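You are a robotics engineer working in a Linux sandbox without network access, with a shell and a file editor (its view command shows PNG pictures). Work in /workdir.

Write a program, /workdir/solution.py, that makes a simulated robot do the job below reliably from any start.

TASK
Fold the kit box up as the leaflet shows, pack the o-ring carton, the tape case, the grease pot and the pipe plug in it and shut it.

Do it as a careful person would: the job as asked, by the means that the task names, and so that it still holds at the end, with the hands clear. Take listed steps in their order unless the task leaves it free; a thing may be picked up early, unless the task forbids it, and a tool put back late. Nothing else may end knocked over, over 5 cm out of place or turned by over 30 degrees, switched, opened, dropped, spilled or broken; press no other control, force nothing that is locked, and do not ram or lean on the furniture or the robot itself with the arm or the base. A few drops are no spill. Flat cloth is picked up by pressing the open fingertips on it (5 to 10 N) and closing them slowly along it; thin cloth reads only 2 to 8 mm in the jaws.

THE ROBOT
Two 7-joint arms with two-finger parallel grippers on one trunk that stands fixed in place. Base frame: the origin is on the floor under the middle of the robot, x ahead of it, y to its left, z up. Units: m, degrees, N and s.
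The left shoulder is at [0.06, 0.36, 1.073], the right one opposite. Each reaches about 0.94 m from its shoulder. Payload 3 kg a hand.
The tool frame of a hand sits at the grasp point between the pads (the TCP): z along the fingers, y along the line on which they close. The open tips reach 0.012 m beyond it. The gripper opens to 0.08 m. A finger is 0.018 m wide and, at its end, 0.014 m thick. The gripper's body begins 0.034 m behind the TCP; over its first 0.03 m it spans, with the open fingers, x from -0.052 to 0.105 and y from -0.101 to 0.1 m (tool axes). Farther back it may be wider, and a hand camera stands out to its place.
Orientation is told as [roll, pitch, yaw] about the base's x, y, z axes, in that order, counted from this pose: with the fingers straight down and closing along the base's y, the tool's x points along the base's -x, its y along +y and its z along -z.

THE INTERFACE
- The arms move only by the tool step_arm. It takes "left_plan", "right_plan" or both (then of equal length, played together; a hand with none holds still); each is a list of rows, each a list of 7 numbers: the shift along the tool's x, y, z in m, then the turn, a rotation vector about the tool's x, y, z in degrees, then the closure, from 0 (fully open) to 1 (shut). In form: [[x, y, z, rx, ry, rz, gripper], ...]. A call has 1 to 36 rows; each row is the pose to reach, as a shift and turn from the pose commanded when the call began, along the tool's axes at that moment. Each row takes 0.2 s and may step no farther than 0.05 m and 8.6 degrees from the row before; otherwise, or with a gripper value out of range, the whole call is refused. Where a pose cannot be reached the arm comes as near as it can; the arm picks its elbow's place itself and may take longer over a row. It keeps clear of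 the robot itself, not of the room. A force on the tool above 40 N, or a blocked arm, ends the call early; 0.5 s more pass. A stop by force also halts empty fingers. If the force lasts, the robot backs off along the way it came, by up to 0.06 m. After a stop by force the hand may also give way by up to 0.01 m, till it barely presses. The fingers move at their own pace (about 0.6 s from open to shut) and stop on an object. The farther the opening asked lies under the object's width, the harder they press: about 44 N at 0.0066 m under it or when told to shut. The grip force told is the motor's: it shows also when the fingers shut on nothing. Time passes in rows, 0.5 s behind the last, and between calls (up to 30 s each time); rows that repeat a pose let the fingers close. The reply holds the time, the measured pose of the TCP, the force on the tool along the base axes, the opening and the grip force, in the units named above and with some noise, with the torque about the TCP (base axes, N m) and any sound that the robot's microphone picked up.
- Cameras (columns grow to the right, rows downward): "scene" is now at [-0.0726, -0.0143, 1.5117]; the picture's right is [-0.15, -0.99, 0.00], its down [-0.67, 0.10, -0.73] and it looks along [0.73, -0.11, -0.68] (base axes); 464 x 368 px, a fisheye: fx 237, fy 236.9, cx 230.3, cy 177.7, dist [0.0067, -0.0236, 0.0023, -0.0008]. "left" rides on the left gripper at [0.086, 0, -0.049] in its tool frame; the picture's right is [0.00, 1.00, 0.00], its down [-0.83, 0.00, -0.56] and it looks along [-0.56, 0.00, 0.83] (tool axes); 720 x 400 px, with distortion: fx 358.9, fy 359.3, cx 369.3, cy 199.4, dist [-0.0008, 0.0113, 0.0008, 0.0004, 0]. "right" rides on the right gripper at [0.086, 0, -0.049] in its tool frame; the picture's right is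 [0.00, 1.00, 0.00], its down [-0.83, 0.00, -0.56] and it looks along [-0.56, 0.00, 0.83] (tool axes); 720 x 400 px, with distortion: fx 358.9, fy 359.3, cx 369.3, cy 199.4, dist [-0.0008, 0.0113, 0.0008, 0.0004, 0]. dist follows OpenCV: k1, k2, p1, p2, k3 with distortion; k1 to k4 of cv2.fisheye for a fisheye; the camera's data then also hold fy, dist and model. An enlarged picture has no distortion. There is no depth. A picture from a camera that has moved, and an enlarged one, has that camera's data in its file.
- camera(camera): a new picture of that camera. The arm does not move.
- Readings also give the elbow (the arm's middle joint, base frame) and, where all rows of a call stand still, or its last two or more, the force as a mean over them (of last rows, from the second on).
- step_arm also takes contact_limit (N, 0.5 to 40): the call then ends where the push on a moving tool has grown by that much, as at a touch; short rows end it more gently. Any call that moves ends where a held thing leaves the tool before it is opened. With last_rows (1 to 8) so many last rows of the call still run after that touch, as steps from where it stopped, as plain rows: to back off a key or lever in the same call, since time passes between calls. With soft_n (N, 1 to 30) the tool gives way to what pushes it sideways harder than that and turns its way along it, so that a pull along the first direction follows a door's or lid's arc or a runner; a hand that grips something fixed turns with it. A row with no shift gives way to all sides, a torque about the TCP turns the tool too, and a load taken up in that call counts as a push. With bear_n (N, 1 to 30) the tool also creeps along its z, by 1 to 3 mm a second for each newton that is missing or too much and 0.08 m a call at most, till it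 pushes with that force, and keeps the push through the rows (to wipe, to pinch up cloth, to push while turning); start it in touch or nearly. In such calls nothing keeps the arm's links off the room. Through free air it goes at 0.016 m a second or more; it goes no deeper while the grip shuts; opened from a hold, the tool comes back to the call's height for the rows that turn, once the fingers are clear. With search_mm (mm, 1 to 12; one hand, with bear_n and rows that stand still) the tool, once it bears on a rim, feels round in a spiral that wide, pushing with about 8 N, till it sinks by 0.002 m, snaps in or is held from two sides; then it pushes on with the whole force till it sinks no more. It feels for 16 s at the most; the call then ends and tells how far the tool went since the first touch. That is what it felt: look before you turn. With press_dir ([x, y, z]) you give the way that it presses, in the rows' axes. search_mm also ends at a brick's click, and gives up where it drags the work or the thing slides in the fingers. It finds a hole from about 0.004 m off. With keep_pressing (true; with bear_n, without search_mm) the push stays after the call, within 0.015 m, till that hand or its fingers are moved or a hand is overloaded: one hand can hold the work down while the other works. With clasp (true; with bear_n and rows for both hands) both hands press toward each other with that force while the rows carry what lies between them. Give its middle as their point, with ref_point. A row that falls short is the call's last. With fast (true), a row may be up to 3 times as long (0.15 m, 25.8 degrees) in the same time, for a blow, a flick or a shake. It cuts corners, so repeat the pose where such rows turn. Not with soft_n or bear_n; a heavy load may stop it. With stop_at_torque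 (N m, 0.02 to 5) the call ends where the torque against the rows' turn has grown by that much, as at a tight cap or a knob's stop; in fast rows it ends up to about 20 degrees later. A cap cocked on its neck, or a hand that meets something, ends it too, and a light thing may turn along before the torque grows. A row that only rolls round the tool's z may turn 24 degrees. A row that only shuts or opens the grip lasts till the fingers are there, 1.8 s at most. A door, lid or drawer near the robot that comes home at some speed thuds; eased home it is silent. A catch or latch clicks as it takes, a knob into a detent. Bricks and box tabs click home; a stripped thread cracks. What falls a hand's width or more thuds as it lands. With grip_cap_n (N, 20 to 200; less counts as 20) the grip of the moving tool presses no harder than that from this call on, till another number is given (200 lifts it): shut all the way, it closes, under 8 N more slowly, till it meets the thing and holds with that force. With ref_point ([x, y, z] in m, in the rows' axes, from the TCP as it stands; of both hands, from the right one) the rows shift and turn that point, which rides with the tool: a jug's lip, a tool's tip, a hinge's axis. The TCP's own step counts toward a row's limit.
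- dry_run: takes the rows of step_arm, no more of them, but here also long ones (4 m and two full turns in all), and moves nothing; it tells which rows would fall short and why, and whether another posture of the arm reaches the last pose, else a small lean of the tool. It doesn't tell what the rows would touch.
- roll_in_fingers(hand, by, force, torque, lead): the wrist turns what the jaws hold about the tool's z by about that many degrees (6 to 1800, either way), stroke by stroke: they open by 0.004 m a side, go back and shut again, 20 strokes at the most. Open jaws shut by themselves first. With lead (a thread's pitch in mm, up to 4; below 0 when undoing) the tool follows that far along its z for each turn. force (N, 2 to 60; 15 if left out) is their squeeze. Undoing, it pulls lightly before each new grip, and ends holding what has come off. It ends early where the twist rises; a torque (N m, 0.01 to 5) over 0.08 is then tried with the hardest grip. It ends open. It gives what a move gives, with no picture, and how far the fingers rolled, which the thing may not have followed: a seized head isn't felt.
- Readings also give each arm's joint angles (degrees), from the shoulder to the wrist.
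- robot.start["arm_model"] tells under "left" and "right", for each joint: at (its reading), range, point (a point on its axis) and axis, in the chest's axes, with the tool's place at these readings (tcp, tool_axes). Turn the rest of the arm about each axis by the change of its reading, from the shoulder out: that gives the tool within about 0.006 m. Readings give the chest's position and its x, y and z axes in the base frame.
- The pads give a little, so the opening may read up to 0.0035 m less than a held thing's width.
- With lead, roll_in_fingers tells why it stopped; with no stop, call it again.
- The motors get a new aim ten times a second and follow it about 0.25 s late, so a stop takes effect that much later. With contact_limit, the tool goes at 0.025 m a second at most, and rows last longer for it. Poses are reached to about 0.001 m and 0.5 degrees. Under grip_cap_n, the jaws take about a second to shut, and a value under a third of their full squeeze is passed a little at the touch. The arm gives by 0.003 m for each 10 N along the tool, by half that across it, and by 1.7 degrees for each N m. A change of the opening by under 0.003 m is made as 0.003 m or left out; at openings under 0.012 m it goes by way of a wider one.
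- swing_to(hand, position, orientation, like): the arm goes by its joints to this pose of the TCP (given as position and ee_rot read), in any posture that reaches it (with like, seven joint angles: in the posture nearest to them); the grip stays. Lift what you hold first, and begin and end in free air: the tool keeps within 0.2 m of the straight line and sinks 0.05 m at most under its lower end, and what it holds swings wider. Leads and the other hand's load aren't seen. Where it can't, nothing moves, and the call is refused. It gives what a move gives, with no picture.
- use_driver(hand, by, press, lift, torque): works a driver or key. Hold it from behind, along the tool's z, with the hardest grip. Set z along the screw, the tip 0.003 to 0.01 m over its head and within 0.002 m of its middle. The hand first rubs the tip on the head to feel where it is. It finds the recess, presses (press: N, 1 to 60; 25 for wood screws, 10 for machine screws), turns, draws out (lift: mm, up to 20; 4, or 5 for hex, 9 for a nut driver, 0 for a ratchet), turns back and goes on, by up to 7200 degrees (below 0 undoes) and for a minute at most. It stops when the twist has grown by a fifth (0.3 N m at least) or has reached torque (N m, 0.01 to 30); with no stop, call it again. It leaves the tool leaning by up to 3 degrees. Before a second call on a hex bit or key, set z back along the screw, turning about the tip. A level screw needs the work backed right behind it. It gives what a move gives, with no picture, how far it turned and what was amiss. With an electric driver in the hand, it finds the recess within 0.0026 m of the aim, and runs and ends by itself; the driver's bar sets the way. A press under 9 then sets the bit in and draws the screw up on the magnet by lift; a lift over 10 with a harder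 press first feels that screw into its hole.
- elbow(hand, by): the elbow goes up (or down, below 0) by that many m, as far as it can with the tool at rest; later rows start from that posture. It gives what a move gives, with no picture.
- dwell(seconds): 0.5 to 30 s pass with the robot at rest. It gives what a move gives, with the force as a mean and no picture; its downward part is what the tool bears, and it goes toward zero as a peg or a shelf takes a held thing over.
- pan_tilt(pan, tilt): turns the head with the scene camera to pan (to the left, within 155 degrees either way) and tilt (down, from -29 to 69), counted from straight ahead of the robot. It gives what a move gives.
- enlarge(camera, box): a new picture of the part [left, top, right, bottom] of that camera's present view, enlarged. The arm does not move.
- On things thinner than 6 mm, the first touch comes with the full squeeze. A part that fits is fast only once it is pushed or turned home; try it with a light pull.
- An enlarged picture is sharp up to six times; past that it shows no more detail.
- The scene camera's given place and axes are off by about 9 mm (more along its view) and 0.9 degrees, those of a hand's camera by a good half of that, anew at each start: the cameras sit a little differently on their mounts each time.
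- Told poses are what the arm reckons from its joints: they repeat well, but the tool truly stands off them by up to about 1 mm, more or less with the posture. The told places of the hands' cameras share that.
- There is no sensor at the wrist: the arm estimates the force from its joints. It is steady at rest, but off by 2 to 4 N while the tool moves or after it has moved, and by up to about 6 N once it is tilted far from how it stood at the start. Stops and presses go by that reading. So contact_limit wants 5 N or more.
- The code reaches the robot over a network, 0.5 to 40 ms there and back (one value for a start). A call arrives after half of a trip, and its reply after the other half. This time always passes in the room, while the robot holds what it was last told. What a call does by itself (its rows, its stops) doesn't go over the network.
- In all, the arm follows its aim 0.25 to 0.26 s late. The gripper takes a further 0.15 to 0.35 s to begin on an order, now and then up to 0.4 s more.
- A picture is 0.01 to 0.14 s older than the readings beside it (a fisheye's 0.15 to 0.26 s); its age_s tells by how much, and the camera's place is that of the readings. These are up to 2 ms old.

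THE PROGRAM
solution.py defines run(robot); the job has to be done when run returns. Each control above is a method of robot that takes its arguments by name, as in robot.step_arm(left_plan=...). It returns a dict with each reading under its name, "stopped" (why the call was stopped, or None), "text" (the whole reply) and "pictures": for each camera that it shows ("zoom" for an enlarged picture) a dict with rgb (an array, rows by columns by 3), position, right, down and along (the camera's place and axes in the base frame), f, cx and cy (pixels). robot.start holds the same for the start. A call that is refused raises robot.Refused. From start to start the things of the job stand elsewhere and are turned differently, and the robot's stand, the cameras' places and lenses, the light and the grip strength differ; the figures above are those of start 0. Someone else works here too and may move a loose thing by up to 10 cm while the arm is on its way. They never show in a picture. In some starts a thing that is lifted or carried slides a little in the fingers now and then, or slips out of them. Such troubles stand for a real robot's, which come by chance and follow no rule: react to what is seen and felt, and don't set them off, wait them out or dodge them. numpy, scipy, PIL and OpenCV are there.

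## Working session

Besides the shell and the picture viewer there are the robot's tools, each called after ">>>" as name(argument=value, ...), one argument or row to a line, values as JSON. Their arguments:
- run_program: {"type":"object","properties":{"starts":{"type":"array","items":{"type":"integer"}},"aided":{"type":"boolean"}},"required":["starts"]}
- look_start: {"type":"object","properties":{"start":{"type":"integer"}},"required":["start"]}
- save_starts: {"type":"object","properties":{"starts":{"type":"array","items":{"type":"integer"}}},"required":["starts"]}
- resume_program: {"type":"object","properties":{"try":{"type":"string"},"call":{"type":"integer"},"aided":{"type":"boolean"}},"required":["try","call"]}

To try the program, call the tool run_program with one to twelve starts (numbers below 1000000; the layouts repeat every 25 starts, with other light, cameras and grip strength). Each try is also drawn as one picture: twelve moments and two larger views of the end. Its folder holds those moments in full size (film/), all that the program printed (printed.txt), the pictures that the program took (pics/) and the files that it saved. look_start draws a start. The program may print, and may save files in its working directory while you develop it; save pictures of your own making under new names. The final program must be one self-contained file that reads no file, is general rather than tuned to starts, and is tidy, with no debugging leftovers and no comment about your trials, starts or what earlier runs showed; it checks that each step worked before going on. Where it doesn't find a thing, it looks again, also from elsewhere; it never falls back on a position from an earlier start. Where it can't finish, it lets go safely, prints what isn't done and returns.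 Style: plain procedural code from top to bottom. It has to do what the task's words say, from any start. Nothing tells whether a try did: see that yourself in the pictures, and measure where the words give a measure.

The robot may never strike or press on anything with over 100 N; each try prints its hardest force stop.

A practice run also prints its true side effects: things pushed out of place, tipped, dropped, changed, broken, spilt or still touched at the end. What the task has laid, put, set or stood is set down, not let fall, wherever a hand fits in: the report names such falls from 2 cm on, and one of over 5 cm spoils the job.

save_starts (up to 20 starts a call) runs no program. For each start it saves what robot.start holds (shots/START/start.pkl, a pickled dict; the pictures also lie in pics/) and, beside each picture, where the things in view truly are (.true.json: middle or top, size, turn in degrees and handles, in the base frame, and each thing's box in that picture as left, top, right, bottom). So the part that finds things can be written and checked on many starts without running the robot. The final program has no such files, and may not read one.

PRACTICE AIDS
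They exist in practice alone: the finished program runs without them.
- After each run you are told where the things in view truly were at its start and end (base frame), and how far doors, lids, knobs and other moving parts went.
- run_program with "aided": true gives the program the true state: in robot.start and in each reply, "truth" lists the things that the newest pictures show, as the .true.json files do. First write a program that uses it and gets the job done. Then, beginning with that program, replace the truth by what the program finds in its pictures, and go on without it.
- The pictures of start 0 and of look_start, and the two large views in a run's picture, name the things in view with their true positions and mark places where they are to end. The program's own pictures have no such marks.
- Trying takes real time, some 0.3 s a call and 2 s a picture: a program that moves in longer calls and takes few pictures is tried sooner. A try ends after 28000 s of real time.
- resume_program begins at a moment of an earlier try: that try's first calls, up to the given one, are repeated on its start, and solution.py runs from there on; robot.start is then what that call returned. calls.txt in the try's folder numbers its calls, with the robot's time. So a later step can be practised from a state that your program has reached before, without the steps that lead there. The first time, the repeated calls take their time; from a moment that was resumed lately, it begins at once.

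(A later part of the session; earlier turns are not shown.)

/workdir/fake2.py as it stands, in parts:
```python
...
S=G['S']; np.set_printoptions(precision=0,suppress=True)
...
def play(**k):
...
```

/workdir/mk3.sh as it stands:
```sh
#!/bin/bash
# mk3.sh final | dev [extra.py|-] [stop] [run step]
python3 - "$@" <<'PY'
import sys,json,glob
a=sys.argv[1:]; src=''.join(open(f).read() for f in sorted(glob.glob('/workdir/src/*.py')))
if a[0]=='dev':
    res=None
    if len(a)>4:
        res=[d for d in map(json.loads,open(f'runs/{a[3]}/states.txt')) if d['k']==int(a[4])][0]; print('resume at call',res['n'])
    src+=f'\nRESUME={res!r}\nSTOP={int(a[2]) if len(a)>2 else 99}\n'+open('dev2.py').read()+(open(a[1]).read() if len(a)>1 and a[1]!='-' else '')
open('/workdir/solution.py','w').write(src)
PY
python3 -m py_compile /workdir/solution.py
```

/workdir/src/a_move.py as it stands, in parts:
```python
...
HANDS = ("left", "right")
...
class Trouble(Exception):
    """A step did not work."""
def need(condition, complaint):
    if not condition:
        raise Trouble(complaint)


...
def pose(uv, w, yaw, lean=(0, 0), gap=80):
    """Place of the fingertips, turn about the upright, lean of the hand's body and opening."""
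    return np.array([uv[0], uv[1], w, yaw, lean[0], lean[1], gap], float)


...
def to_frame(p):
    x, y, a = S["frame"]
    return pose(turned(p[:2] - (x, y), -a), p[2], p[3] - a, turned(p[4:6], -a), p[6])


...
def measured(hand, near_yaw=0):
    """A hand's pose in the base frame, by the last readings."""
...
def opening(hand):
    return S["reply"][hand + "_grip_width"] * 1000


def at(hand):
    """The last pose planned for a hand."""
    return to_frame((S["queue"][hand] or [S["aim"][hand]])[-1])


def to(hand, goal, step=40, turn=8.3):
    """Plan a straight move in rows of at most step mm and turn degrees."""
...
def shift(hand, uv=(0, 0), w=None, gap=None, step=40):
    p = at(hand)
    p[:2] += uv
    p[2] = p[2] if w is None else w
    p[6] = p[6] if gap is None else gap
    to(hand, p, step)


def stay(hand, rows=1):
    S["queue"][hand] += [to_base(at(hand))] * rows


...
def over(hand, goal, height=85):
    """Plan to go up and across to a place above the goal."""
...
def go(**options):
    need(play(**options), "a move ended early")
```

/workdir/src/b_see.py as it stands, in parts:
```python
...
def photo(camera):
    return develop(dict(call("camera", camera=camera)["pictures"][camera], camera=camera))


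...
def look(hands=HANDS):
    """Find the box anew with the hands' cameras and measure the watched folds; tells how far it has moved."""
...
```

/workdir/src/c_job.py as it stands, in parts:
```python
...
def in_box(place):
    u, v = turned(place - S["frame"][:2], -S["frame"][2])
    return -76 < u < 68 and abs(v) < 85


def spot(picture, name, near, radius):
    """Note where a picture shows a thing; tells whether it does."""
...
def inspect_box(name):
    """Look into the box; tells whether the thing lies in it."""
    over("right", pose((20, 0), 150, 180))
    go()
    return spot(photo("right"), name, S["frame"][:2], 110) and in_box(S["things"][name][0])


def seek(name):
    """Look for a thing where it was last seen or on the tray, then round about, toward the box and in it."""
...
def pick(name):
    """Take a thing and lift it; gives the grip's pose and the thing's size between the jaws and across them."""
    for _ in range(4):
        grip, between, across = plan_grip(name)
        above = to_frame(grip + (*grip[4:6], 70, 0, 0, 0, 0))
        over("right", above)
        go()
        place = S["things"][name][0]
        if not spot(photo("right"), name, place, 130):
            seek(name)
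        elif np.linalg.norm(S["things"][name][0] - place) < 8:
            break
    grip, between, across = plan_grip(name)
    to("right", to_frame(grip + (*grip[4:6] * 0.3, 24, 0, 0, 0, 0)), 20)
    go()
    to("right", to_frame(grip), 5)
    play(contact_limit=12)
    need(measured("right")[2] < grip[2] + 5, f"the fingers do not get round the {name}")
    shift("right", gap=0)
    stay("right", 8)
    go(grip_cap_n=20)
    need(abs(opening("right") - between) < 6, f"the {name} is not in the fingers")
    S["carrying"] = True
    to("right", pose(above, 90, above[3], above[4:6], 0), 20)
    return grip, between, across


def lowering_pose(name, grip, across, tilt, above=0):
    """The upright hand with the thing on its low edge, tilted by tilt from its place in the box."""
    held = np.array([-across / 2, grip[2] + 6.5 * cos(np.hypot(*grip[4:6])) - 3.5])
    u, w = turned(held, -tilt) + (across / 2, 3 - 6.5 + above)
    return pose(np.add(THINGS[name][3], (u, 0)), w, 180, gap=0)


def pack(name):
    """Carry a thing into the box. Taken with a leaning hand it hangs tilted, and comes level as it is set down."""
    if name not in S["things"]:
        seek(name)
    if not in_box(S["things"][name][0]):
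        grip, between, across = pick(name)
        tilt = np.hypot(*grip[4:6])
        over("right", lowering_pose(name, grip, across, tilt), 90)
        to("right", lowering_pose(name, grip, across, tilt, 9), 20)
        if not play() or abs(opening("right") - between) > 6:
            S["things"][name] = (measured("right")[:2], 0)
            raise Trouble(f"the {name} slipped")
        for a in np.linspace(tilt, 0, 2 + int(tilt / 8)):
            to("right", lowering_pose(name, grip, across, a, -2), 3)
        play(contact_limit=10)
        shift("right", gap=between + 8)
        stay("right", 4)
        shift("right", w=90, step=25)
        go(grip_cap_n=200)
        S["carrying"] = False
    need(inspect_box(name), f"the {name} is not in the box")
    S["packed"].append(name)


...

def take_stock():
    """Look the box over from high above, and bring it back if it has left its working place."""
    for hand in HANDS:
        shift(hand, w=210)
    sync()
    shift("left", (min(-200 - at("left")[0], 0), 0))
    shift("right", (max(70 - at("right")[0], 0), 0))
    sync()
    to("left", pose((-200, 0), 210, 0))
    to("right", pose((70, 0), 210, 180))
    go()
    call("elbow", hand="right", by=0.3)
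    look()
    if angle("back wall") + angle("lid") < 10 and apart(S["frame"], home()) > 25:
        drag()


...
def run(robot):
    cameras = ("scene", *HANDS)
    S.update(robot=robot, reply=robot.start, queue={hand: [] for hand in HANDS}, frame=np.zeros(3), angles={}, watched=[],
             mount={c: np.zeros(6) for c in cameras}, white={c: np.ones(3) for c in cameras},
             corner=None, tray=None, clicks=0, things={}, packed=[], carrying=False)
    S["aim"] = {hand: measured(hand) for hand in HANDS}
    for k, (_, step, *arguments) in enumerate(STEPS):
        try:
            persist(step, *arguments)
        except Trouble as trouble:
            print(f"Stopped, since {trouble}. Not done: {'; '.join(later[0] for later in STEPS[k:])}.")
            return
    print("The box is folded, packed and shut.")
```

```bash
cd /workdir && python3 - <<'E'
s=open('src/c_job.py').read()
a=s.index('def pack(name):'); b=s.index('def take_stock')
s=s[:a]+'''def carry(name, between, **options):
    """Run the planned rows with a thing in the right hand; if it is lost on the way, note where."""
    ran = play(**options)
    if abs(opening("right") - between) > 6:
        S["things"][name] = (measured("right")[:2], 0)
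        raise Trouble(f"the {name} slipped out of the fingers")
    return ran


def pack(name):
    """Carry a thing into the box. Taken with a leaning hand it hangs tilted, and comes level as it is set down."""
    if name not in S["things"]:
        seek(name)
    if not in_box(S["things"][name][0]):
        grip, between, across = pick(name)
        tilt = np.hypot(*grip[4:6])
        to("right", pose((60, 0), 105, 180, gap=0))
        need(carry(name, between), "the way to the box is blocked")
        look(["right"])
        over("right", lowering_pose(name, grip, across, tilt), 90)
        to("right", lowering_pose(name, grip, across, tilt, 9), 20)
        need(carry(name, between), "the way into the box is blocked")
        for a in np.linspace(tilt, 0, 2 + int(tilt / 8)):
            to("right", lowering_pose(name, grip, across, a, -2), 3)
        play(contact_limit=10 + tilt / 3)
        S["taken_at"] = None
        shift("right", gap=between + 8)
        stay("right", 4)
        shift("right", w=90, step=25)
        go(grip_cap_n=200)
    need(inspect_box(name), f"the {name} is not in the box")
    S["packed"].append(name)


# ---------------------------------------------------------------- the job

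def let_go():
    """Put back what is carried, open both hands a little and take them up."""
    S["queue"] = {hand: [] for hand in HANDS}
    if S["taken_at"] is not None and opening("right") > 20:
        place = to_frame(np.append(S["taken_at"][:6], 0))
        over("right", place, 90)
        shift("right", w=place[2] + 15, step=20)
        play()
        to("right", place, 3)
        play(contact_limit=10)
    S["taken_at"] = None
    for hand in HANDS:
        shift(hand, gap=min(opening(hand) + 14, 80))
        stay(hand, 4)
        shift(hand, w=max(at(hand)[2], 100), step=15)
    play(grip_cap_n=200)


'''+s[b:]
s=s.replace('''    S["carrying"] = True
''','''    S["taken_at"] = grip
''').replace('carrying=False','taken_at=None')
s=s.replace('''    return spot(photo("right"), name, S["frame"][:2], 110) and''','''    return spot(photo("right"), name, S["frame"][:2], 110) and''')
open('src/c_job.py','w').write(s)
E
python3 fake2.py | grep -v -E 'FAR|CLOSE' | tail -4; ./mk3.sh dev
```

```text
pack pipe plug 291
shut 308
The box is folded, packed and shut.
sim time 330.9
```

>>> run_program(
  starts=[26,27,29,31,33,35,38,43,45,48],
  aided=true,
)

```text
start 26: the program ran to its end; ended at 379 s after 154 calls; force stops 0; side effects: none; picture: runs/057_start26/film.png
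truly, at the start (base frame, m): kit box middle [0.565, -0.074, 0.761], turned 28.0 degrees; o-ring carton middle [0.835, -0.327, 0.775], turned -38.0 degrees; kit box inside top [0.564, -0.072, 0.763], turned 28.0 degrees; tape case middle [0.907, -0.386, 0.774], turned -38.0 degrees; grease pot middle [0.783, -0.393, 0.775], turned -38.0 degrees; pipe plug middle [0.856, -0.451, 0.775], turned -23.0 degrees; kit box back wall middle [0.518, 0.016, 0.761], turned to 0.0 degrees (shut 90.0, open 0.0); kit box left back ear middle [0.421, -0.036, 0.761], turned to -0.0 degrees (shut 90.0, open 0.0); kit box lid middle [0.474, 0.1, 0.761], turned to -0.0 degrees (shut 90.0, open 0.0); kit box left lid wing middle [0.384, 0.056, 0.761], turned to 0.0 degrees (shut 90.0, open 0.0); kit box left side middle [0.467, -0.125, 0.761], turned to -0.0 degrees (shut 90.0, open 0.0); kit box right back ear middle [0.616, 0.066, 0.761], turned to -0.0 degrees (shut 90.0, open 0.0); kit box right lid wing middle [0.561, 0.149, 0.761], turned to 0.0 degrees (shut 90.0, open 0.0); kit box right side middle [0.663, -0.022, 0.761], turned to -0.0 degrees (shut 90.0, open 0.0); kit box lid flap middle [0.432, 0.181, 0.761], turned to 0.0 degrees (shut 90.0, open 0.0); outlet union nut middle [0.711, 0.066, 0.791], turned 21.0 degrees
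truly, at the end (base frame, m): kit box middle [0.585, -0.173, 0.761], turned 45.0 degrees; kit box wall top middle [0.637, -0.225, 0.81], turned to 88.9 degrees (shut 90.0, open 0.0); kit box front wall middle [0.639, -0.227, 0.786], turned to 89.4 degrees (shut 90.0, open 0.0); kit box lid flap middle [0.631, -0.219, 0.792], turned to 87.7 degrees (shut 90.0, open 0.0); kit box lid middle [0.58, -0.168, 0.811], turned to 91.8 degrees (shut 90.0, open 0.0); kit box back wall middle [0.53, -0.118, 0.786], turned to 87.3 degrees (shut 90.0, open 0.0); kit box left lid wing middle [0.525, -0.227, 0.792], turned to 93.9 degrees (shut 90.0, open 0.0); kit box right lid wing middle [0.64, -0.113, 0.792], turned to 92.9 degrees (shut 90.0, open 0.0); kit box left side middle [0.524, -0.234, 0.786], turned to 90.0 degrees (shut 90.0, open 0.0); kit box right side middle [0.647, -0.112, 0.786], turned to 89.6 degrees (shut 90.0, open 0.0); green goods tray middle [0.844, -0.388, 0.766], turned -38.0 degrees; blue parts tray middle [0.912, -0.183, 0.77], turned -43.0 degrees; outlet tailpiece middle [0.717, 0.048, 0.791], turned -159.0 degrees; outlet union nut middle [0.711, 0.066, 0.791], turned 21.0 degrees; clear check valve middle [0.689, 0.123, 0.791], turned 21.0 degrees; inlet union nut middle [0.667, 0.18, 0.791], turned -159.0 degrees
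truly, parts that move: kit box back wall turns from 90 (shut) to 0 (open) degrees: 0 at the start, -0.7 to 90.5 on the way, 87.3 at the end; kit box left back ear turns from 90 (shut) to 0 (open) degrees: -0 at the start, -29.1 to 90.1 on the way, 89.4 at the end; kit box lid turns from 90 (shut) to 0 (open) degrees: -0 at the start, -0 to 92.1 on the way, 91.8 at the end; kit box left lid wing turns from 90 (shut) to 0 (open) degrees: 0 at the start, 0 to 132.2 on the way, 93.9 at the end; kit box left side turns from 90 (shut) to 0 (open) degrees: -0 at the start, -0 to 132.7 on the way, 90 at the end; kit box right back ear turns from 90 (shut) to 0 (open) degrees: -0 at the start, -28.4 to 89.4 on the way, 89.4 at the end; kit box right lid wing turns from 90 (shut) to 0 (open) degrees: 0 at the start, 0 to 136.8 on the way, 92.9 at the end; kit box right side turns from 90 (shut) to 0 (open) degrees: -0 at the start, -0 to 131.4 on the way, 89.6 at the end
The box is folded, packed and shut.

start 27: the program ran to its end; ended at 376 s after 154 calls; force stops 0; side effects: none; picture: runs/057_start27/film.png
truly, at the start (base frame, m): kit box middle [0.641, 0.007, 0.761], turned 54.0 degrees; o-ring carton middle [0.866, -0.232, 0.775], turned -43.0 degrees; kit box inside top [0.639, 0.008, 0.763], turned 54.0 degrees; tape case middle [0.934, -0.296, 0.774], turned -43.0 degrees; grease pot middle [0.81, -0.294, 0.775], turned -43.0 degrees; pipe plug middle [0.878, -0.357, 0.775], turned -28.0 degrees; kit box right back ear middle [0.624, 0.155, 0.761], turned to -0.0 degrees (shut 90.0, open 0.0); kit box back wall middle [0.559, 0.066, 0.761], turned to 0.0 degrees (shut 90.0, open 0.0); kit box right lid wing middle [0.538, 0.205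, 0.761], turned to 0.0 degrees (shut 90.0, open 0.0); kit box lid middle [0.482, 0.122, 0.761], turned to -0.0 degrees (shut 90.0, open 0.0); outlet union nut middle [0.746, 0.172, 0.791], turned 21.0 degrees; kit box right side middle [0.706, 0.096, 0.761], turned to -0.0 degrees (shut 90.0, open 0.0); outlet tailpiece middle [0.753, 0.154, 0.791], turned -159.0 degrees; clear check valve middle [0.724, 0.229, 0.791], turned 21.0 degrees; kit box left back ear middle [0.495, -0.024, 0.761], turned to -0.0 degrees (shut 90.0, open 0.0); inlet union nut middle [0.702, 0.286, 0.791], turned -159.0 degrees
truly, at the end (base frame, m): kit box middle [0.624, -0.068, 0.761], turned 46.0 degrees; kit box wall top middle [0.678, -0.119, 0.81], turned to 86.7 degrees (shut 90.0, open 0.0); kit box front wall middle [0.68, -0.121, 0.786], turned to 89.4 degrees (shut 90.0, open 0.0); kit box lid flap middle [0.672, -0.113, 0.792], turned to 87.8 degrees (shut 90.0, open 0.0); kit box inner wall middle [0.675, -0.116, 0.786], turned to 92.4 degrees (shut 90.0, open 0.0); kit box lid middle [0.619, -0.063, 0.811], turned to 91.7 degrees (shut 90.0, open 0.0); kit box back wall middle [0.568, -0.014, 0.786], turned to 87.3 degrees (shut 90.0, open 0.0); kit box left lid wing middle [0.566, -0.124, 0.793], turned to 93.5 degrees (shut 90.0, open 0.0); kit box right lid wing middle [0.678, -0.007, 0.793], turned to 93.1 degrees (shut 90.0, open 0.0); kit box left side middle [0.565, -0.131, 0.786], turned to 90.0 degrees (shut 90.0, open 0.0); kit box right side middle [0.684, -0.005, 0.786], turned to 89.5 degrees (shut 90.0, open 0.0); green goods tray middle [0.871, -0.293, 0.766], turned -43.0 degrees; blue parts tray middle [0.948, -0.077, 0.77], turned -43.0 degrees; outlet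 tailpiece middle [0.753, 0.154, 0.791], turned -159.0 degrees; outlet union nut middle [0.746, 0.172, 0.791], turned 21.0 degrees; clear check valve middle [0.724, 0.229, 0.791], turned 21.0 degrees
truly, parts that move: kit box right back ear turns from 90 (shut) to 0 (open) degrees: -0 at the start, -28.3 to 89.4 on the way, 89.4 at the end; kit box back wall turns from 90 (shut) to 0 (open) degrees: 0 at the start, -0.5 to 90.5 on the way, 87.3 at the end; kit box right lid wing turns from 90 (shut) to 0 (open) degrees: 0 at the start, 0 to 136.9 on the way, 93.1 at the end; kit box lid turns from 90 (shut) to 0 (open) degrees: -0 at the start, -0.2 to 92.1 on the way, 91.7 at the end; kit box right side turns from 90 (shut) to 0 (open) degrees: -0 at the start, -0 to 131.1 on the way, 89.5 at the end; kit box left back ear turns from 90 (shut) to 0 (open) degrees: -0 at the start, -29.1 to 90.1 on the way, 89.4 at the end; kit box front wall turns from 90 (shut) to 0 (open) degrees: 0 at the start, 0 to 90.4 on the way, 89.4 at the end; kit box wall top turns from 90 (shut) to 0 (open) degrees: 0 at the start, 0 to 97.8 on the way, 86.7 at the end
The box is folded, packed and shut.

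start 29: the program ran to its end; ended at 385 s after 151 calls; force stops 0; side effects: none; picture: runs/057_start29/film.png
truly, at the start (base frame, m): kit box middle [0.642, -0.055, 0.761], turned 45.0 degrees; o-ring carton middle [0.887, -0.222, 0.775], turned -45.0 degrees; kit box inside top [0.641, -0.053, 0.763], turned 45.0 degrees; tape case middle [0.952, -0.289, 0.774], turned -45.0 degrees; grease pot middle [0.829, -0.282, 0.775], turned -45.0 degrees; pipe plug middle [0.895, -0.348, 0.775], turned -30.0 degrees; kit box right lid wing middle [0.572, 0.157, 0.761], turned to 0.0 degrees (shut 90.0, open 0.0); kit box lid middle [0.504, 0.084, 0.761], turned to -0.0 degrees (shut 90.0, open 0.0); kit box right back ear middle [0.65, 0.094, 0.761], turned to -0.0 degrees (shut 90.0, open 0.0); kit box back wall middle [0.571, 0.017, 0.761], turned to 0.0 degrees (shut 90.0, open 0.0); kit box lid flap middle [0.439, 0.148, 0.761], turned to 0.0 degrees (shut 90.0, open 0.0); outlet union nut middle [0.746, 0.171, 0.791], turned 21.0 degrees; clear check valve middle [0.724, 0.228, 0.791], turned 21.0 degrees; outlet tailpiece middle [0.753, 0.154, 0.791], turned -159.0 degrees; kit box left lid wing middle [0.431, 0.015, 0.761], turned to 0.0 degrees (shut 90.0, open 0.0); inlet union nut middle [0.702, 0.286, 0.791], turned -159.0 degrees
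truly, at the end (base frame, m): kit box middle [0.624, -0.058, 0.761], turned 47.0 degrees; kit box wall top middle [0.677, -0.108, 0.81], turned to 88.4 degrees (shut 90.0, open 0.0); kit box lid flap middle [0.671, -0.103, 0.795], turned to 88.5 degrees (shut 90.0, open 0.0); kit box front wall middle [0.68, -0.111, 0.786], turned to 89.4 degrees (shut 90.0, open 0.0); kit box back wall middle [0.567, -0.005, 0.786], turned to 87.2 degrees (shut 90.0, open 0.0); kit box lid middle [0.618, -0.053, 0.812], turned to 90.7 degrees (shut 90.0, open 0.0); kit box left lid wing middle [0.566, -0.114, 0.794], turned to 94.3 degrees (shut 90.0, open 0.0); kit box right lid wing middle [0.677, 0.003, 0.794], turned to 93.7 degrees (shut 90.0, open 0.0); kit box left side middle [0.565, -0.121, 0.786], turned to 90.1 degrees (shut 90.0, open 0.0); kit box right side middle [0.683, 0.005, 0.786], turned to 89.5 degrees (shut 90.0, open 0.0); green goods tray middle [0.89, -0.284, 0.766], turned -45.0 degrees; blue parts tray middle [0.948, -0.078, 0.77], turned -43.0 degrees; outlet tailpiece middle [0.753, 0.154, 0.791], turned -159.0 degrees; outlet union nut middle [0.746, 0.171, 0.791], turned 21.0 degrees; clear check valve middle [0.724, 0.228, 0.791], turned 21.0 degrees; inlet union nut middle [0.702, 0.286, 0.791], turned -159.0 degrees
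truly, parts that move: kit box right lid wing turns from 90 (shut) to 0 (open) degrees: 0 at the start, 0 to 138 on the way, 93.7 at the end; kit box lid turns from 90 (shut) to 0 (open) degrees: -0 at the start, -0 to 92.1 on the way, 90.7 at the end; kit box right back ear turns from 90 (shut) to 0 (open) degrees: -0 at the start, -28.1 to 89.4 on the way, 89.4 at the end; kit box back wall turns from 90 (shut) to 0 (open) degrees: 0 at the start, -0.3 to 90.5 on the way, 87.2 at the end; kit box lid flap turns from 90 (shut) to 0 (open) degrees: 0 at the start, 0 to 96 on the way, 88.5 at the end; kit box left lid wing turns from 90 (shut) to 0 (open) degrees: 0 at the start, 0 to 132 on the way, 94.3 at the end; kit box front wall turns from 90 (shut) to 0 (open) degrees: 0 at the start, 0 to 90.4 on the way, 89.4 at the end; kit box wall top turns from 90 (shut) to 0 (open) degrees: 0 at the start, 0 to 97.9 on the way, 88.4 at the end
The box is folded, packed and shut.

start 31: the program crashed; ended at 68 s after 35 calls; force stops 2, the hardest at 40 N; side effects: none; picture: runs/057_start31/film.png
truly, at the start (base frame, m): kit box middle [0.605, -0.089, 0.761], turned 50.0 degrees; o-ring carton middle [0.85, -0.28, 0.775], turned -43.0 degrees; kit box inside top [0.604, -0.088, 0.763], turned 50.0 degrees; tape case middle [0.917, -0.345, 0.774], turned -43.0 degrees; grease pot middle [0.793, -0.341, 0.775], turned -43.0 degrees; pipe plug middle [0.861, -0.405, 0.775], turned -28.0 degrees; kit box lid middle [0.454, 0.037, 0.761], turned to -0.0 degrees (shut 90.0, open 0.0); kit box lid flap middle [0.384, 0.095, 0.761], turned to 0.0 degrees (shut 90.0, open 0.0); kit box left lid wing middle [0.388, -0.038, 0.761], turned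 to 0.0 degrees (shut 90.0, open 0.0); kit box back wall middle [0.528, -0.024, 0.761], turned to 0.0 degrees (shut 90.0, open 0.0); kit box right lid wing middle [0.516, 0.116, 0.761], turned to 0.0 degrees (shut 90.0, open 0.0); kit box left back ear middle [0.457, -0.11, 0.761], turned to -0.0 degrees (shut 90.0, open 0.0); kit box left front ear middle [0.613, -0.239, 0.761], turned to 0.0 degrees (shut 90.0, open 0.0); kit box right back ear middle [0.599, 0.06, 0.761], turned to -0.0 degrees (shut 90.0, open 0.0); kit box left side middle [0.534, -0.174, 0.761], turned to -0.0 degrees (shut 90.0, open 0.0); kit box right side middle [0.676, -0.004, 0.761], turned to -0.0 degrees (shut 90.0, open 0.0)
truly, at the end (base frame, m): kit box middle [0.518, -0.146, 0.762], turned 47.0 degrees; kit box inside top [0.517, -0.144, 0.763], turned 47.0 degrees; kit box lid middle [0.374, -0.012, 0.762], turned to 0.0 degrees (shut 90.0, open 0.0); kit box front wall middle [0.592, -0.214, 0.762], turned to 0.0 degrees (shut 90.0, open 0.0); kit box wall top middle [0.612, -0.233, 0.762], turned to -0.0 degrees (shut 90.0, open 0.0); kit box inner wall middle [0.632, -0.251, 0.762], turned to -0.0 degrees (shut 90.0, open 0.0); kit box right lid wing middle [0.44, 0.063, 0.762], turned to 0.0 degrees (shut 90.0, open 0.0); kit box lid flap middle [0.307, 0.05, 0.762], turned to 0.0 degrees (shut 90.0, open 0.0); kit box back wall middle [0.444, -0.077, 0.762], turned to -0.0 degrees (shut 90.0, open 0.0); kit box right front ear middle [0.668, -0.134, 0.762], turned to 0.4 degrees (shut 90.0, open 0.0); kit box left lid wing middle [0.304, -0.084, 0.761], turned to 0.0 degrees (shut 90.0, open 0.0); kit box left front ear middle [0.518, -0.296, 0.762], turned to 0.1 degrees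 (shut 90.0, open 0.0); kit box right side middle [0.593, -0.064, 0.762], turned to -0.1 degrees (shut 90.0, open 0.0); kit box left side middle [0.443, -0.227, 0.761], turned to 0.1 degrees (shut 90.0, open 0.0); kit box right back ear middle [0.519, 0.004, 0.762], turned to 0.1 degrees (shut 90.0, open 0.0); kit box left back ear middle [0.369, -0.159, 0.762], turned to 0.1 degrees (shut 90.0, open 0.0)
truly, parts that move: kit box lid turns from 90 (shut) to 0 (open) degrees: -0 at the start, -0 to -0 on the way, 0 at the end; kit box lid flap turns from 90 (shut) to 0 (open) degrees: 0 at the start, 0 to 0 on the way, 0 at the end; kit box left lid wing turns from 90 (shut) to 0 (open) degrees: 0 at the start, 0 to 0 on the way, 0 at the end; kit box back wall turns from 90 (shut) to 0 (open) degrees: 0 at the start, 0 to 0 on the way, -0 at the end; kit box right lid wing turns from 90 (shut) to 0 (open) degrees: 0 at the start, 0 to 0 on the way, 0 at the end; kit box left back ear turns from 90 (shut) to 0 (open) degrees: -0 at the start, -0 to 0.1 on the way, 0.1 at the end; kit box left front ear turns from 90 (shut) to 0 (open) degrees: 0 at the start, 0 to 0.1 on the way, 0.1 at the end; kit box right back ear turns from 90 (shut) to 0 (open) degrees: -0 at the start, -0 to 0.1 on the way, 0.1 at the end
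Traceback (most recent call last):
  File "solution.py", line 1483, in run
    try: _run(robot)
         ~~~~^^^^^^^
  File "solution.py", line 1403, in run
    persist(step, *arguments)
    ~~~~~~~^^^^^^^^^^^^^^^^^^
  File "solution.py", line 1478, in persist
    try: return _persist(step,*a)
                ~~~~~~~~^^^^^^^^^
  File "solution.py", line 1370, in persist
    take_stock()
    ~~~~~~~~~~^^
  File "solution.py", line 1362, in take_stock
    drag()
    ~~~~^^
  File "solution.py", line 673, in drag
    fingers = [("left", -200, 0)] + [("right", 40, 180)] * (angle("right side") < 20)
                                    ~~~~~~~~~~~~~~~~~~~~~^~~~~~~~~~~~~~~~~~~~~~~~~~~~
TypeError: can't multiply sequence by non-int of type 'numpy.bool'

start 33: the program ran to its end; ended at 381 s after 154 calls; force stops 0; side effects: none; picture: runs/057_start33/film.png
truly, at the start (base frame, m): kit box middle [0.641, 0.016, 0.761], turned 26.0 degrees; o-ring carton middle [0.853, -0.231, 0.775], turned -34.0 degrees; kit box inside top [0.64, 0.018, 0.763], turned 26.0 degrees; tape case middle [0.929, -0.285, 0.774], turned -34.0 degrees; grease pot middle [0.806, -0.301, 0.775], turned -34.0 degrees; pipe plug middle [0.883, -0.353, 0.775], turned -19.0 degrees; outlet union nut middle [0.746, 0.172, 0.791], turned 21.0 degrees; outlet tailpiece middle [0.753, 0.154, 0.791], turned -159.0 degrees; kit box back wall middle [0.597, 0.107, 0.761], turned to 0.0 degrees (shut 90.0, open 0.0); clear check valve middle [0.724, 0.229, 0.791], turned 21.0 degrees; kit box right back ear middle [0.697, 0.155, 0.761], turned to -0.0 degrees (shut 90.0, open 0.0); kit box lid middle [0.556, 0.193, 0.761], turned to -0.0 degrees (shut 90.0, open 0.0); kit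 box right lid wing middle [0.645, 0.24, 0.761], turned to 0.0 degrees (shut 90.0, open 0.0); kit box right side middle [0.741, 0.065, 0.761], turned to -0.0 degrees (shut 90.0, open 0.0); inlet union nut middle [0.702, 0.286, 0.791], turned -159.0 degrees; inlet tailpiece middle [0.695, 0.303, 0.791], turned 21.0 degrees
truly, at the end (base frame, m): kit box middle [0.618, -0.064, 0.761], turned 45.0 degrees; kit box wall top middle [0.669, -0.117, 0.81], turned to 89.1 degrees (shut 90.0, open 0.0); kit box front wall middle [0.672, -0.119, 0.786], turned to 89.4 degrees (shut 90.0, open 0.0); kit box lid flap middle [0.663, -0.111, 0.791], turned to 87.2 degrees (shut 90.0, open 0.0); kit box lid middle [0.612, -0.059, 0.81], turned to 92.4 degrees (shut 90.0, open 0.0); kit box back wall middle [0.563, -0.009, 0.786], turned to 87.4 degrees (shut 90.0, open 0.0); kit box left lid wing middle [0.557, -0.119, 0.792], turned to 92.5 degrees (shut 90.0, open 0.0); kit box right lid wing middle [0.672, -0.005, 0.792], turned to 93.1 degrees (shut 90.0, open 0.0); kit box left side middle [0.556, -0.125, 0.786], turned to 90.1 degrees (shut 90.0, open 0.0); kit box right side middle [0.679, -0.003, 0.786], turned to 89.6 degrees (shut 90.0, open 0.0); green goods tray middle [0.867, -0.291, 0.766], turned -34.0 degrees; blue parts tray middle [0.948, -0.077, 0.77], turned -43.0 degrees; outlet tailpiece middle [0.753, 0.154, 0.791], turned -159.0 degrees; outlet union nut middle [0.746, 0.172, 0.791], turned 21.0 degrees; clear check valve middle [0.724, 0.229, 0.791], turned 21.0 degrees; inlet union nut middle [0.702, 0.286, 0.791], turned -159.0 degrees
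truly, parts that move: kit box back wall turns from 90 (shut) to 0 (open) degrees: 0 at the start, -0.4 to 90.5 on the way, 87.4 at the end; kit box right back ear turns from 90 (shut) to 0 (open) degrees: -0 at the start, -28.1 to 89.4 on the way, 89.4 at the end; kit box lid turns from 90 (shut) to 0 (open) degrees: -0 at the start, -0 to 92.4 on the way, 92.4 at the end; kit box right lid wing turns from 90 (shut) to 0 (open) degrees: 0 at the start, 0 to 136.4 on the way, 93.1 at the end; kit box right side turns from 90 (shut) to 0 (open) degrees: -0 at the start, -0 to 128.2 on the way, 89.6 at the end; kit box front wall turns from 90 (shut) to 0 (open) degrees: 0 at the start, 0 to 90.4 on the way, 89.4 at the end; kit box wall top turns from 90 (shut) to 0 (open) degrees: 0 at the start, 0 to 97.8 on the way, 89.1 at the end; kit box inner wall turns from 90 (shut) to 0 (open) degrees: 0 at the start, 0 to 109.5 on the way, 90 at the end
The box is folded, packed and shut.

start 35: the program ran to its end; ended at 370 s after 151 calls; force stops 0; side effects: none; picture: runs/057_start35/film.png
truly, at the start (base frame, m): kit box middle [0.612, -0.035, 0.761], turned 46.0 degrees; o-ring carton middle [0.823, -0.21, 0.775], turned -42.0 degrees; kit box inside top [0.611, -0.034, 0.763], turned 46.0 degrees; tape case middle [0.891, -0.273, 0.774], turned -42.0 degrees; grease pot middle [0.767, -0.272, 0.775], turned -42.0 degrees; pipe plug middle [0.836, -0.334, 0.775], turned -27.0 degrees; kit box left lid wing middle [0.399, 0.032, 0.761], turned to 0.0 degrees (shut 90.0, open 0.0); kit box lid middle [0.471, 0.102, 0.761], turned to -0.0 degrees (shut 90.0, open 0.0); kit box left back ear middle [0.463, -0.045, 0.761], turned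 to -0.0 degrees (shut 90.0, open 0.0); kit box lid flap middle [0.406, 0.165, 0.761], turned to 0.0 degrees (shut 90.0, open 0.0); kit box back wall middle [0.54, 0.035, 0.761], turned to 0.0 degrees (shut 90.0, open 0.0); kit box right lid wing middle [0.539, 0.176, 0.761], turned to 0.0 degrees (shut 90.0, open 0.0); kit box left side middle [0.534, -0.115, 0.761], turned to -0.0 degrees (shut 90.0, open 0.0); kit box left front ear middle [0.608, -0.186, 0.761], turned to 0.0 degrees (shut 90.0, open 0.0); kit box right back ear middle [0.617, 0.114, 0.761], turned to -0.0 degrees (shut 90.0, open 0.0); kit box right side middle [0.689, 0.044, 0.761], turned to -0.0 degrees (shut 90.0, open 0.0)
truly, at the end (base frame, m): kit box middle [0.619, -0.064, 0.761], turned 45.0 degrees; kit box wall top middle [0.671, -0.116, 0.81], turned to 88.9 degrees (shut 90.0, open 0.0); kit box front wall middle [0.673, -0.118, 0.786], turned to 89.4 degrees (shut 90.0, open 0.0); kit box lid flap middle [0.665, -0.11, 0.791], turned to 87.3 degrees (shut 90.0, open 0.0); kit box back wall middle [0.563, -0.009, 0.786], turned to 87.3 degrees (shut 90.0, open 0.0); kit box lid middle [0.614, -0.059, 0.81], turned to 92.3 degrees (shut 90.0, open 0.0); kit box left lid wing middle [0.559, -0.118, 0.792], turned to 93.8 degrees (shut 90.0, open 0.0); kit box right lid wing middle [0.673, -0.003, 0.792], turned to 93.0 degrees (shut 90.0, open 0.0); kit box left side middle [0.558, -0.125, 0.786], turned to 90.1 degrees (shut 90.0, open 0.0); kit box right side middle [0.68, -0.002, 0.786], turned to 89.5 degrees (shut 90.0, open 0.0); green goods tray middle [0.828, -0.271, 0.766], turned -42.0 degrees; blue parts tray middle [0.948, -0.077, 0.77], turned -43.0 degrees; outlet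 tailpiece middle [0.753, 0.154, 0.791], turned -159.0 degrees; outlet union nut middle [0.746, 0.172, 0.791], turned 21.0 degrees; clear check valve middle [0.724, 0.229, 0.791], turned 21.0 degrees; inlet union nut middle [0.702, 0.286, 0.791], turned -159.0 degrees
truly, parts that move: kit box left lid wing turns from 90 (shut) to 0 (open) degrees: 0 at the start, 0 to 131.7 on the way, 93.8 at the end; kit box lid turns from 90 (shut) to 0 (open) degrees: -0 at the start, -0 to 92.3 on the way, 92.3 at the end; kit box left back ear turns from 90 (shut) to 0 (open) degrees: -0 at the start, -28.4 to 90.1 on the way, 89.4 at the end; kit box lid flap turns from 90 (shut) to 0 (open) degrees: 0 at the start, 0 to 96.7 on the way, 87.3 at the end; kit box back wall turns from 90 (shut) to 0 (open) degrees: 0 at the start, -0.3 to 90.5 on the way, 87.3 at the end; kit box right lid wing turns from 90 (shut) to 0 (open) degrees: 0 at the start, 0 to 137.3 on the way, 93 at the end; kit box left side turns from 90 (shut) to 0 (open) degrees: -0 at the start, -0 to 131.1 on the way, 90.1 at the end; kit box left front ear turns from 90 (shut) to 0 (open) degrees: 0 at the start, -26 to 91.7 on the way, 89.6 at the end
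The box is folded, packed and shut.

start 38: the program ran to its end; ended at 427 s after 214 calls; force stops 0; side effects: kit grease was dropped, not set down; grease pot was let fall 8 cm into its place; picture: runs/057_start38/film.png
truly, at the start (base frame, m): kit box middle [0.643, -0.031, 0.761], turned 42.0 degrees; o-ring carton middle [0.851, -0.254, 0.775], turned -57.0 degrees; kit box inside top [0.642, -0.03, 0.763], turned 42.0 degrees; tape case middle [0.901, -0.333, 0.774], turned -57.0 degrees; grease pot middle [0.781, -0.3, 0.775], turned -57.0 degrees; pipe plug middle [0.832, -0.378, 0.775], turned -42.0 degrees; kit box lid middle [0.511, 0.114, 0.761], turned to -0.0 degrees (shut 90.0, open 0.0); kit box lid flap middle [0.45, 0.181, 0.761], turned to 0.0 degrees (shut 90.0, open 0.0); kit box right lid wing middle [0.583, 0.184, 0.761], turned to 0.0 degrees (shut 90.0, open 0.0); kit box back wall middle [0.575, 0.043, 0.761], turned to 0.0 degrees (shut 90.0, open 0.0); kit box left lid wing middle [0.435, 0.048, 0.761], turned to 0.0 degrees (shut 90.0, open 0.0); kit box right back ear middle [0.657, 0.117, 0.761], turned to -0.0 degrees (shut 90.0, open 0.0); kit box left back ear middle [0.494, -0.032, 0.761], turned to -0.0 degrees (shut 90.0, open 0.0); inlet union nut middle [0.702, 0.215, 0.791], turned -159.0 degrees; inlet tailpiece middle [0.696, 0.232, 0.791], turned 21.0 degrees; clear check valve middle [0.724, 0.158, 0.791], turned 21.0 degrees
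truly, at the end (base frame, m): kit box middle [0.62, -0.134, 0.761], turned 44.0 degrees; o-ring carton middle [0.655, -0.132, 0.774], turned -47.0 degrees; kit box inside top [0.618, -0.133, 0.763], turned 44.0 degrees; tape case middle [0.58, -0.134, 0.773], turned -95.0 degrees; grease pot middle [0.724, -0.237, 0.778], turned -135.0 degrees; kit box lid flap middle [0.484, 0.007, 0.92], turned to 66.5 degrees (shut 90.0, open 0.0); kit box wall top middle [0.671, -0.187, 0.81], turned to 89.1 degrees (shut 90.0, open 0.0); kit box lid middle [0.51, -0.02, 0.848], turned to 10.6 degrees (shut 90.0, open 0.0); kit box inner wall middle [0.668, -0.184, 0.786], turned to 90.0 degrees (shut 90.0, open 0.0); kit box front wall middle [0.673, -0.19, 0.786], turned to 89.4 degrees (shut 90.0, open 0.0); kit box right lid wing middle [0.576, 0.028, 0.862], turned to 93.0 degrees (shut 90.0, open 0.0); kit box left lid wing middle [0.46, -0.084, 0.862], turned to 93.1 degrees (shut 90.0, open 0.0); kit box right front ear middle [0.712, -0.147, 0.786], turned to 89.6 degrees (shut 90.0, open 0.0); kit box left front ear middle [0.629, -0.227, 0.786], turned to 89.6 degrees (shut 90.0, open 0.0); kit box left side middle [0.557, -0.194, 0.786], turned to 89.9 degrees (shut 90.0, open 0.0); kit box right side middle [0.682, -0.074, 0.786], turned to 89.2 degrees (shut 90.0, open 0.0)
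truly, parts that move: kit box lid turns from 90 (shut) to 0 (open) degrees: -0 at the start, -0.2 to 11 on the way, 10.6 at the end; kit box lid flap turns from 90 (shut) to 0 (open) degrees: 0 at the start, 0 to 85.1 on the way, 66.5 at the end; kit box right lid wing turns from 90 (shut) to 0 (open) degrees: 0 at the start, 0 to 135.7 on the way, 93 at the end; kit box back wall turns from 90 (shut) to 0 (open) degrees: 0 at the start, -0.6 to 77.3 on the way, 39.9 at the end; kit box left lid wing turns from 90 (shut) to 0 (open) degrees: 0 at the start, 0 to 132 on the way, 93.1 at the end; kit box right back ear turns from 90 (shut) to 0 (open) degrees: -0 at the start, -28.5 to 85.2 on the way, 85.1 at the end; kit box left back ear turns from 90 (shut) to 0 (open) degrees: -0 at the start, -28.9 to 88.7 on the way, 85.9 at the end; kit box front wall turns from 90 (shut) to 0 (open) degrees: 0 at the start, 0 to 90.1 on the way, 89.4 at the end
Stopped, since the grease pot was not found. Not done: pack the grease pot; pack the pipe plug; shut the lid.

start 43: the program ran to its end; ended at 383 s after 155 calls; force stops 0; side effects: none; picture: runs/057_start43/film.png
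truly, at the start (base frame, m): kit box middle [0.628, -0.022, 0.761], turned 37.0 degrees; o-ring carton middle [0.866, -0.221, 0.775], turned -35.0 degrees; kit box inside top [0.627, -0.021, 0.763], turned 37.0 degrees; tape case middle [0.941, -0.277, 0.774], turned -35.0 degrees; grease pot middle [0.818, -0.29, 0.775], turned -35.0 degrees; pipe plug middle [0.894, -0.343, 0.775], turned -20.0 degrees; outlet union nut middle [0.746, 0.172, 0.791], turned 21.0 degrees; outlet tailpiece middle [0.753, 0.154, 0.791], turned -159.0 degrees; clear check valve middle [0.724, 0.229, 0.791], turned 21.0 degrees; kit box right back ear middle [0.657, 0.124, 0.761], turned to -0.0 degrees (shut 90.0, open 0.0); inlet union nut middle [0.702, 0.286, 0.791], turned -159.0 degrees; inlet tailpiece middle [0.695, 0.303, 0.791], turned 21.0 degrees; kit box right lid wing middle [0.59, 0.198, 0.761], turned to 0.0 degrees (shut 90.0, open 0.0); kit box right side middle [0.717, 0.044, 0.761], turned to -0.0 degrees (shut 90.0, open 0.0); kit box back wall middle [0.568, 0.059, 0.761], turned to 0.0 degrees (shut 90.0, open 0.0); kit box lid middle [0.511, 0.135, 0.761], turned to -0.0 degrees (shut 90.0, open 0.0)
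truly, at the end (base frame, m): kit box middle [0.621, -0.065, 0.761], turned 44.0 degrees; kit box wall top middle [0.672, -0.117, 0.81], turned to 88.3 degrees (shut 90.0, open 0.0); kit box lid flap middle [0.666, -0.111, 0.795], turned to 88.7 degrees (shut 90.0, open 0.0); kit box front wall middle [0.675, -0.12, 0.786], turned to 89.4 degrees (shut 90.0, open 0.0); kit box lid middle [0.616, -0.06, 0.812], turned to 90.5 degrees (shut 90.0, open 0.0); kit box back wall middle [0.567, -0.009, 0.786], turned to 87.2 degrees (shut 90.0, open 0.0); kit box left lid wing middle [0.56, -0.119, 0.794], turned to 93.1 degrees (shut 90.0, open 0.0); kit box right lid wing middle [0.676, -0.006, 0.794], turned to 95.4 degrees (shut 90.0, open 0.0); kit box left side middle [0.559, -0.125, 0.786], turned to 89.8 degrees (shut 90.0, open 0.0); kit box right side middle [0.683, -0.004, 0.786], turned to 89.6 degrees (shut 90.0, open 0.0); green goods tray middle [0.879, -0.281, 0.766], turned -35.0 degrees; blue parts tray middle [0.948, -0.077, 0.77], turned -43.0 degrees; outlet tailpiece middle [0.753, 0.154, 0.791], turned -159.0 degrees; outlet union nut middle [0.746, 0.172, 0.791], turned 21.0 degrees; clear check valve middle [0.724, 0.229, 0.791], turned 21.0 degrees; inlet union nut middle [0.702, 0.286, 0.791], turned -159.0 degrees
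truly, parts that move: kit box right back ear turns from 90 (shut) to 0 (open) degrees: -0 at the start, -28.6 to 89.4 on the way, 89.4 at the end; kit box right lid wing turns from 90 (shut) to 0 (open) degrees: 0 at the start, 0 to 138.2 on the way, 95.4 at the end; kit box right side turns from 90 (shut) to 0 (open) degrees: -0 at the start, -0 to 132 on the way, 89.6 at the end; kit box back wall turns from 90 (shut) to 0 (open) degrees: 0 at the start, -0.3 to 90.5 on the way, 87.2 at the end; kit box lid turns from 90 (shut) to 0 (open) degrees: -0 at the start, -0 to 92.1 on the way, 90.5 at the end; kit box front wall turns from 90 (shut) to 0 (open) degrees: 0 at the start, 0 to 90 on the way, 89.4 at the end; kit box wall top turns from 90 (shut) to 0 (open) degrees: 0 at the start, 0 to 97.5 on the way, 88.3 at the end; kit box inner wall turns from 90 (shut) to 0 (open) degrees: 0 at the start, 0 to 107.3 on the way, 90.8 at the end
The box is folded, packed and shut.

start 45: the program ran to its end; ended at 380 s after 154 calls; force stops 0; side effects: none; picture: runs/057_start45/film.png
truly, at the start (base frame, m): kit box middle [0.622, 0.048, 0.761], turned 62.0 degrees; o-ring carton middle [0.833, -0.199, 0.775], turned -55.0 degrees; kit box inside top [0.62, 0.049, 0.763], turned 62.0 degrees; tape case middle [0.885, -0.276, 0.774], turned -55.0 degrees; grease pot middle [0.765, -0.247, 0.775], turned -55.0 degrees; pipe plug middle [0.819, -0.323, 0.775], turned -40.0 degrees; kit box right back ear middle [0.584, 0.193, 0.761], turned to -0.0 degrees (shut 90.0, open 0.0); kit box back wall middle [0.533, 0.095, 0.761], turned to 0.0 degrees (shut 90.0, open 0.0); kit box right side middle [0.673, 0.146, 0.761], turned to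 -0.0 degrees (shut 90.0, open 0.0); kit box right lid wing middle [0.492, 0.23, 0.761], turned to 0.0 degrees (shut 90.0, open 0.0); clear check valve middle [0.724, 0.229, 0.791], turned 21.0 degrees; outlet union nut middle [0.746, 0.172, 0.791], turned 21.0 degrees; kit box lid middle [0.448, 0.14, 0.761], turned to -0.0 degrees (shut 90.0, open 0.0); outlet tailpiece middle [0.753, 0.154, 0.791], turned -159.0 degrees; inlet union nut middle [0.702, 0.286, 0.791], turned -159.0 degrees; inlet tailpiece middle [0.695, 0.303, 0.791], turned 21.0 degrees
truly, at the end (base frame, m): kit box middle [0.622, -0.064, 0.761], turned 46.0 degrees; kit box wall top middle [0.675, -0.115, 0.81], turned to 88.4 degrees (shut 90.0, open 0.0); kit box front wall middle [0.678, -0.117, 0.786], turned to 89.4 degrees (shut 90.0, open 0.0); kit box lid flap middle [0.669, -0.109, 0.792], turned to 87.6 degrees (shut 90.0, open 0.0); kit box lid middle [0.617, -0.059, 0.81], turned to 91.9 degrees (shut 90.0, open 0.0); kit box back wall middle [0.566, -0.01, 0.786], turned to 87.3 degrees (shut 90.0, open 0.0); kit box left lid wing middle [0.564, -0.119, 0.792], turned to 94.8 degrees (shut 90.0, open 0.0); kit box right lid wing middle [0.675, -0.003, 0.792], turned to 94.0 degrees (shut 90.0, open 0.0); kit box left side middle [0.562, -0.126, 0.786], turned to 89.9 degrees (shut 90.0, open 0.0); kit box right side middle [0.682, -0.001, 0.786], turned to 89.5 degrees (shut 90.0, open 0.0); green goods tray middle [0.825, -0.26, 0.766], turned -55.0 degrees; blue parts tray middle [0.948, -0.077, 0.77], turned -43.0 degrees; outlet tailpiece middle [0.753, 0.154, 0.791], turned -159.0 degrees; outlet union nut middle [0.746, 0.172, 0.791], turned 21.0 degrees; clear check valve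 middle [0.724, 0.229, 0.791], turned 21.0 degrees; inlet union nut middle [0.702, 0.286, 0.791], turned -159.0 degrees
truly, parts that move: kit box right back ear turns from 90 (shut) to 0 (open) degrees: -0 at the start, -28.6 to 89.4 on the way, 89.4 at the end; kit box back wall turns from 90 (shut) to 0 (open) degrees: 0 at the start, -0.4 to 90.5 on the way, 87.3 at the end; kit box right side turns from 90 (shut) to 0 (open) degrees: -0 at the start, -0 to 131.5 on the way, 89.5 at the end; kit box right lid wing turns from 90 (shut) to 0 (open) degrees: 0 at the start, 0 to 136.9 on the way, 94 at the end; kit box lid turns from 90 (shut) to 0 (open) degrees: -0 at the start, -0.1 to 92.1 on the way, 91.9 at the end; kit box front wall turns from 90 (shut) to 0 (open) degrees: 0 at the start, 0 to 90.5 on the way, 89.4 at the end; kit box wall top turns from 90 (shut) to 0 (open) degrees: 0 at the start, 0 to 97.8 on the way, 88.4 at the end; kit box inner wall turns from 90 (shut) to 0 (open) degrees: 0 at the start, 0 to 107.2 on the way, 90.7 at the end
The box is folded, packed and shut.

start 48: the program ran to its end; ended at 390 s after 165 calls; force stops 0; side effects: none; picture: runs/057_start48/film.png
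truly, at the start (base frame, m): kit box middle [0.614, 0.039, 0.761], turned 30.0 degrees; o-ring carton middle [0.829, -0.319, 0.775], turned 122.0 degrees; kit box inside top [0.613, 0.04, 0.763], turned 30.0 degrees; tape case middle [0.782, -0.239, 0.774], turned 122.0 degrees; grease pot middle [0.9, -0.275, 0.775], turned 122.0 degrees; pipe plug middle [0.852, -0.196, 0.775], turned 137.0 degrees; kit box left back ear middle [0.468, 0.071, 0.761], turned to -0.0 degrees (shut 90.0, open 0.0); kit box left side middle [0.518, -0.016, 0.761], turned to -0.0 degrees (shut 90.0, open 0.0); kit box back wall middle [0.564, 0.126, 0.761], turned to 0.0 degrees (shut 90.0, open 0.0); kit box left lid wing middle [0.428, 0.162, 0.761], turned to 0.0 degrees (shut 90.0, open 0.0); kit box lid middle [0.516, 0.209, 0.761], turned to -0.0 degrees (shut 90.0, open 0.0); kit box left front ear middle [0.569, -0.105, 0.761], turned to 0.0 degrees (shut 90.0, open 0.0); kit box right back ear middle [0.66, 0.18, 0.761], turned to -0.0 degrees (shut 90.0, open 0.0); kit box front wall middle [0.664, -0.049, 0.761], turned to 0.0 degrees (shut 90.0, open 0.0); kit box lid flap middle [0.471, 0.288, 0.761], turned to 0.0 degrees (shut 90.0, open 0.0); kit box right lid wing middle [0.602, 0.261, 0.761], turned to 0.0 degrees (shut 90.0, open 0.0)
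truly, at the end (base frame, m): kit box middle [0.62, -0.066, 0.761], turned 46.0 degrees; kit box wall top middle [0.674, -0.117, 0.81], turned to 88.7 degrees (shut 90.0, open 0.0); kit box front wall middle [0.676, -0.119, 0.786], turned to 89.4 degrees (shut 90.0, open 0.0); kit box lid flap middle [0.668, -0.111, 0.788], turned to 86.2 degrees (shut 90.0, open 0.0); kit box lid middle [0.615, -0.061, 0.808], turned to 93.5 degrees (shut 90.0, open 0.0); kit box back wall middle [0.564, -0.012, 0.786], turned to 87.4 degrees (shut 90.0, open 0.0); kit box left lid wing middle [0.561, -0.122, 0.79], turned to 93.7 degrees (shut 90.0, open 0.0); kit box left side middle [0.561, -0.129, 0.786], turned to 89.7 degrees (shut 90.0, open 0.0); kit box right lid wing middle [0.673, -0.004, 0.79], turned to 93.1 degrees (shut 90.0, open 0.0); kit box right side middle [0.68, -0.003, 0.786], turned to 89.6 degrees (shut 90.0, open 0.0); green goods tray middle [0.841, -0.258, 0.766], turned 122.0 degrees; blue parts tray middle [0.948, -0.078, 0.77], turned -43.0 degrees; outlet tailpiece middle [0.753, 0.154, 0.791], turned -159.0 degrees; outlet union nut middle [0.746, 0.171, 0.791], turned 21.0 degrees; clear check valve middle [0.724, 0.228, 0.791], turned 21.0 degrees; inlet union nut middle [0.702, 0.286, 0.791], turned -159.0 degrees
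truly, parts that move: kit box left back ear turns from 90 (shut) to 0 (open) degrees: -0 at the start, -28.6 to 90.1 on the way, 89.4 at the end; kit box left side turns from 90 (shut) to 0 (open) degrees: -0 at the start, -0 to 132.2 on the way, 89.7 at the end; kit box back wall turns from 90 (shut) to 0 (open) degrees: 0 at the start, -0.2 to 90.5 on the way, 87.4 at the end; kit box left lid wing turns from 90 (shut) to 0 (open) degrees: 0 at the start, 0 to 131.6 on the way, 93.7 at the end; kit box lid turns from 90 (shut) to 0 (open) degrees: -0 at the start, -0 to 93.5 on the way, 93.5 at the end; kit box left front ear turns from 90 (shut) to 0 (open) degrees: 0 at the start, -26.1 to 91.6 on the way, 89.6 at the end; kit box right back ear turns from 90 (shut) to 0 (open) degrees: -0 at the start, -28.1 to 89.4 on the way, 89.4 at the end; kit box front wall turns from 90 (shut) to 0 (open) degrees: 0 at the start, 0 to 90.5 on the way, 89.4 at the end
The box is folded, packed and shut.
```

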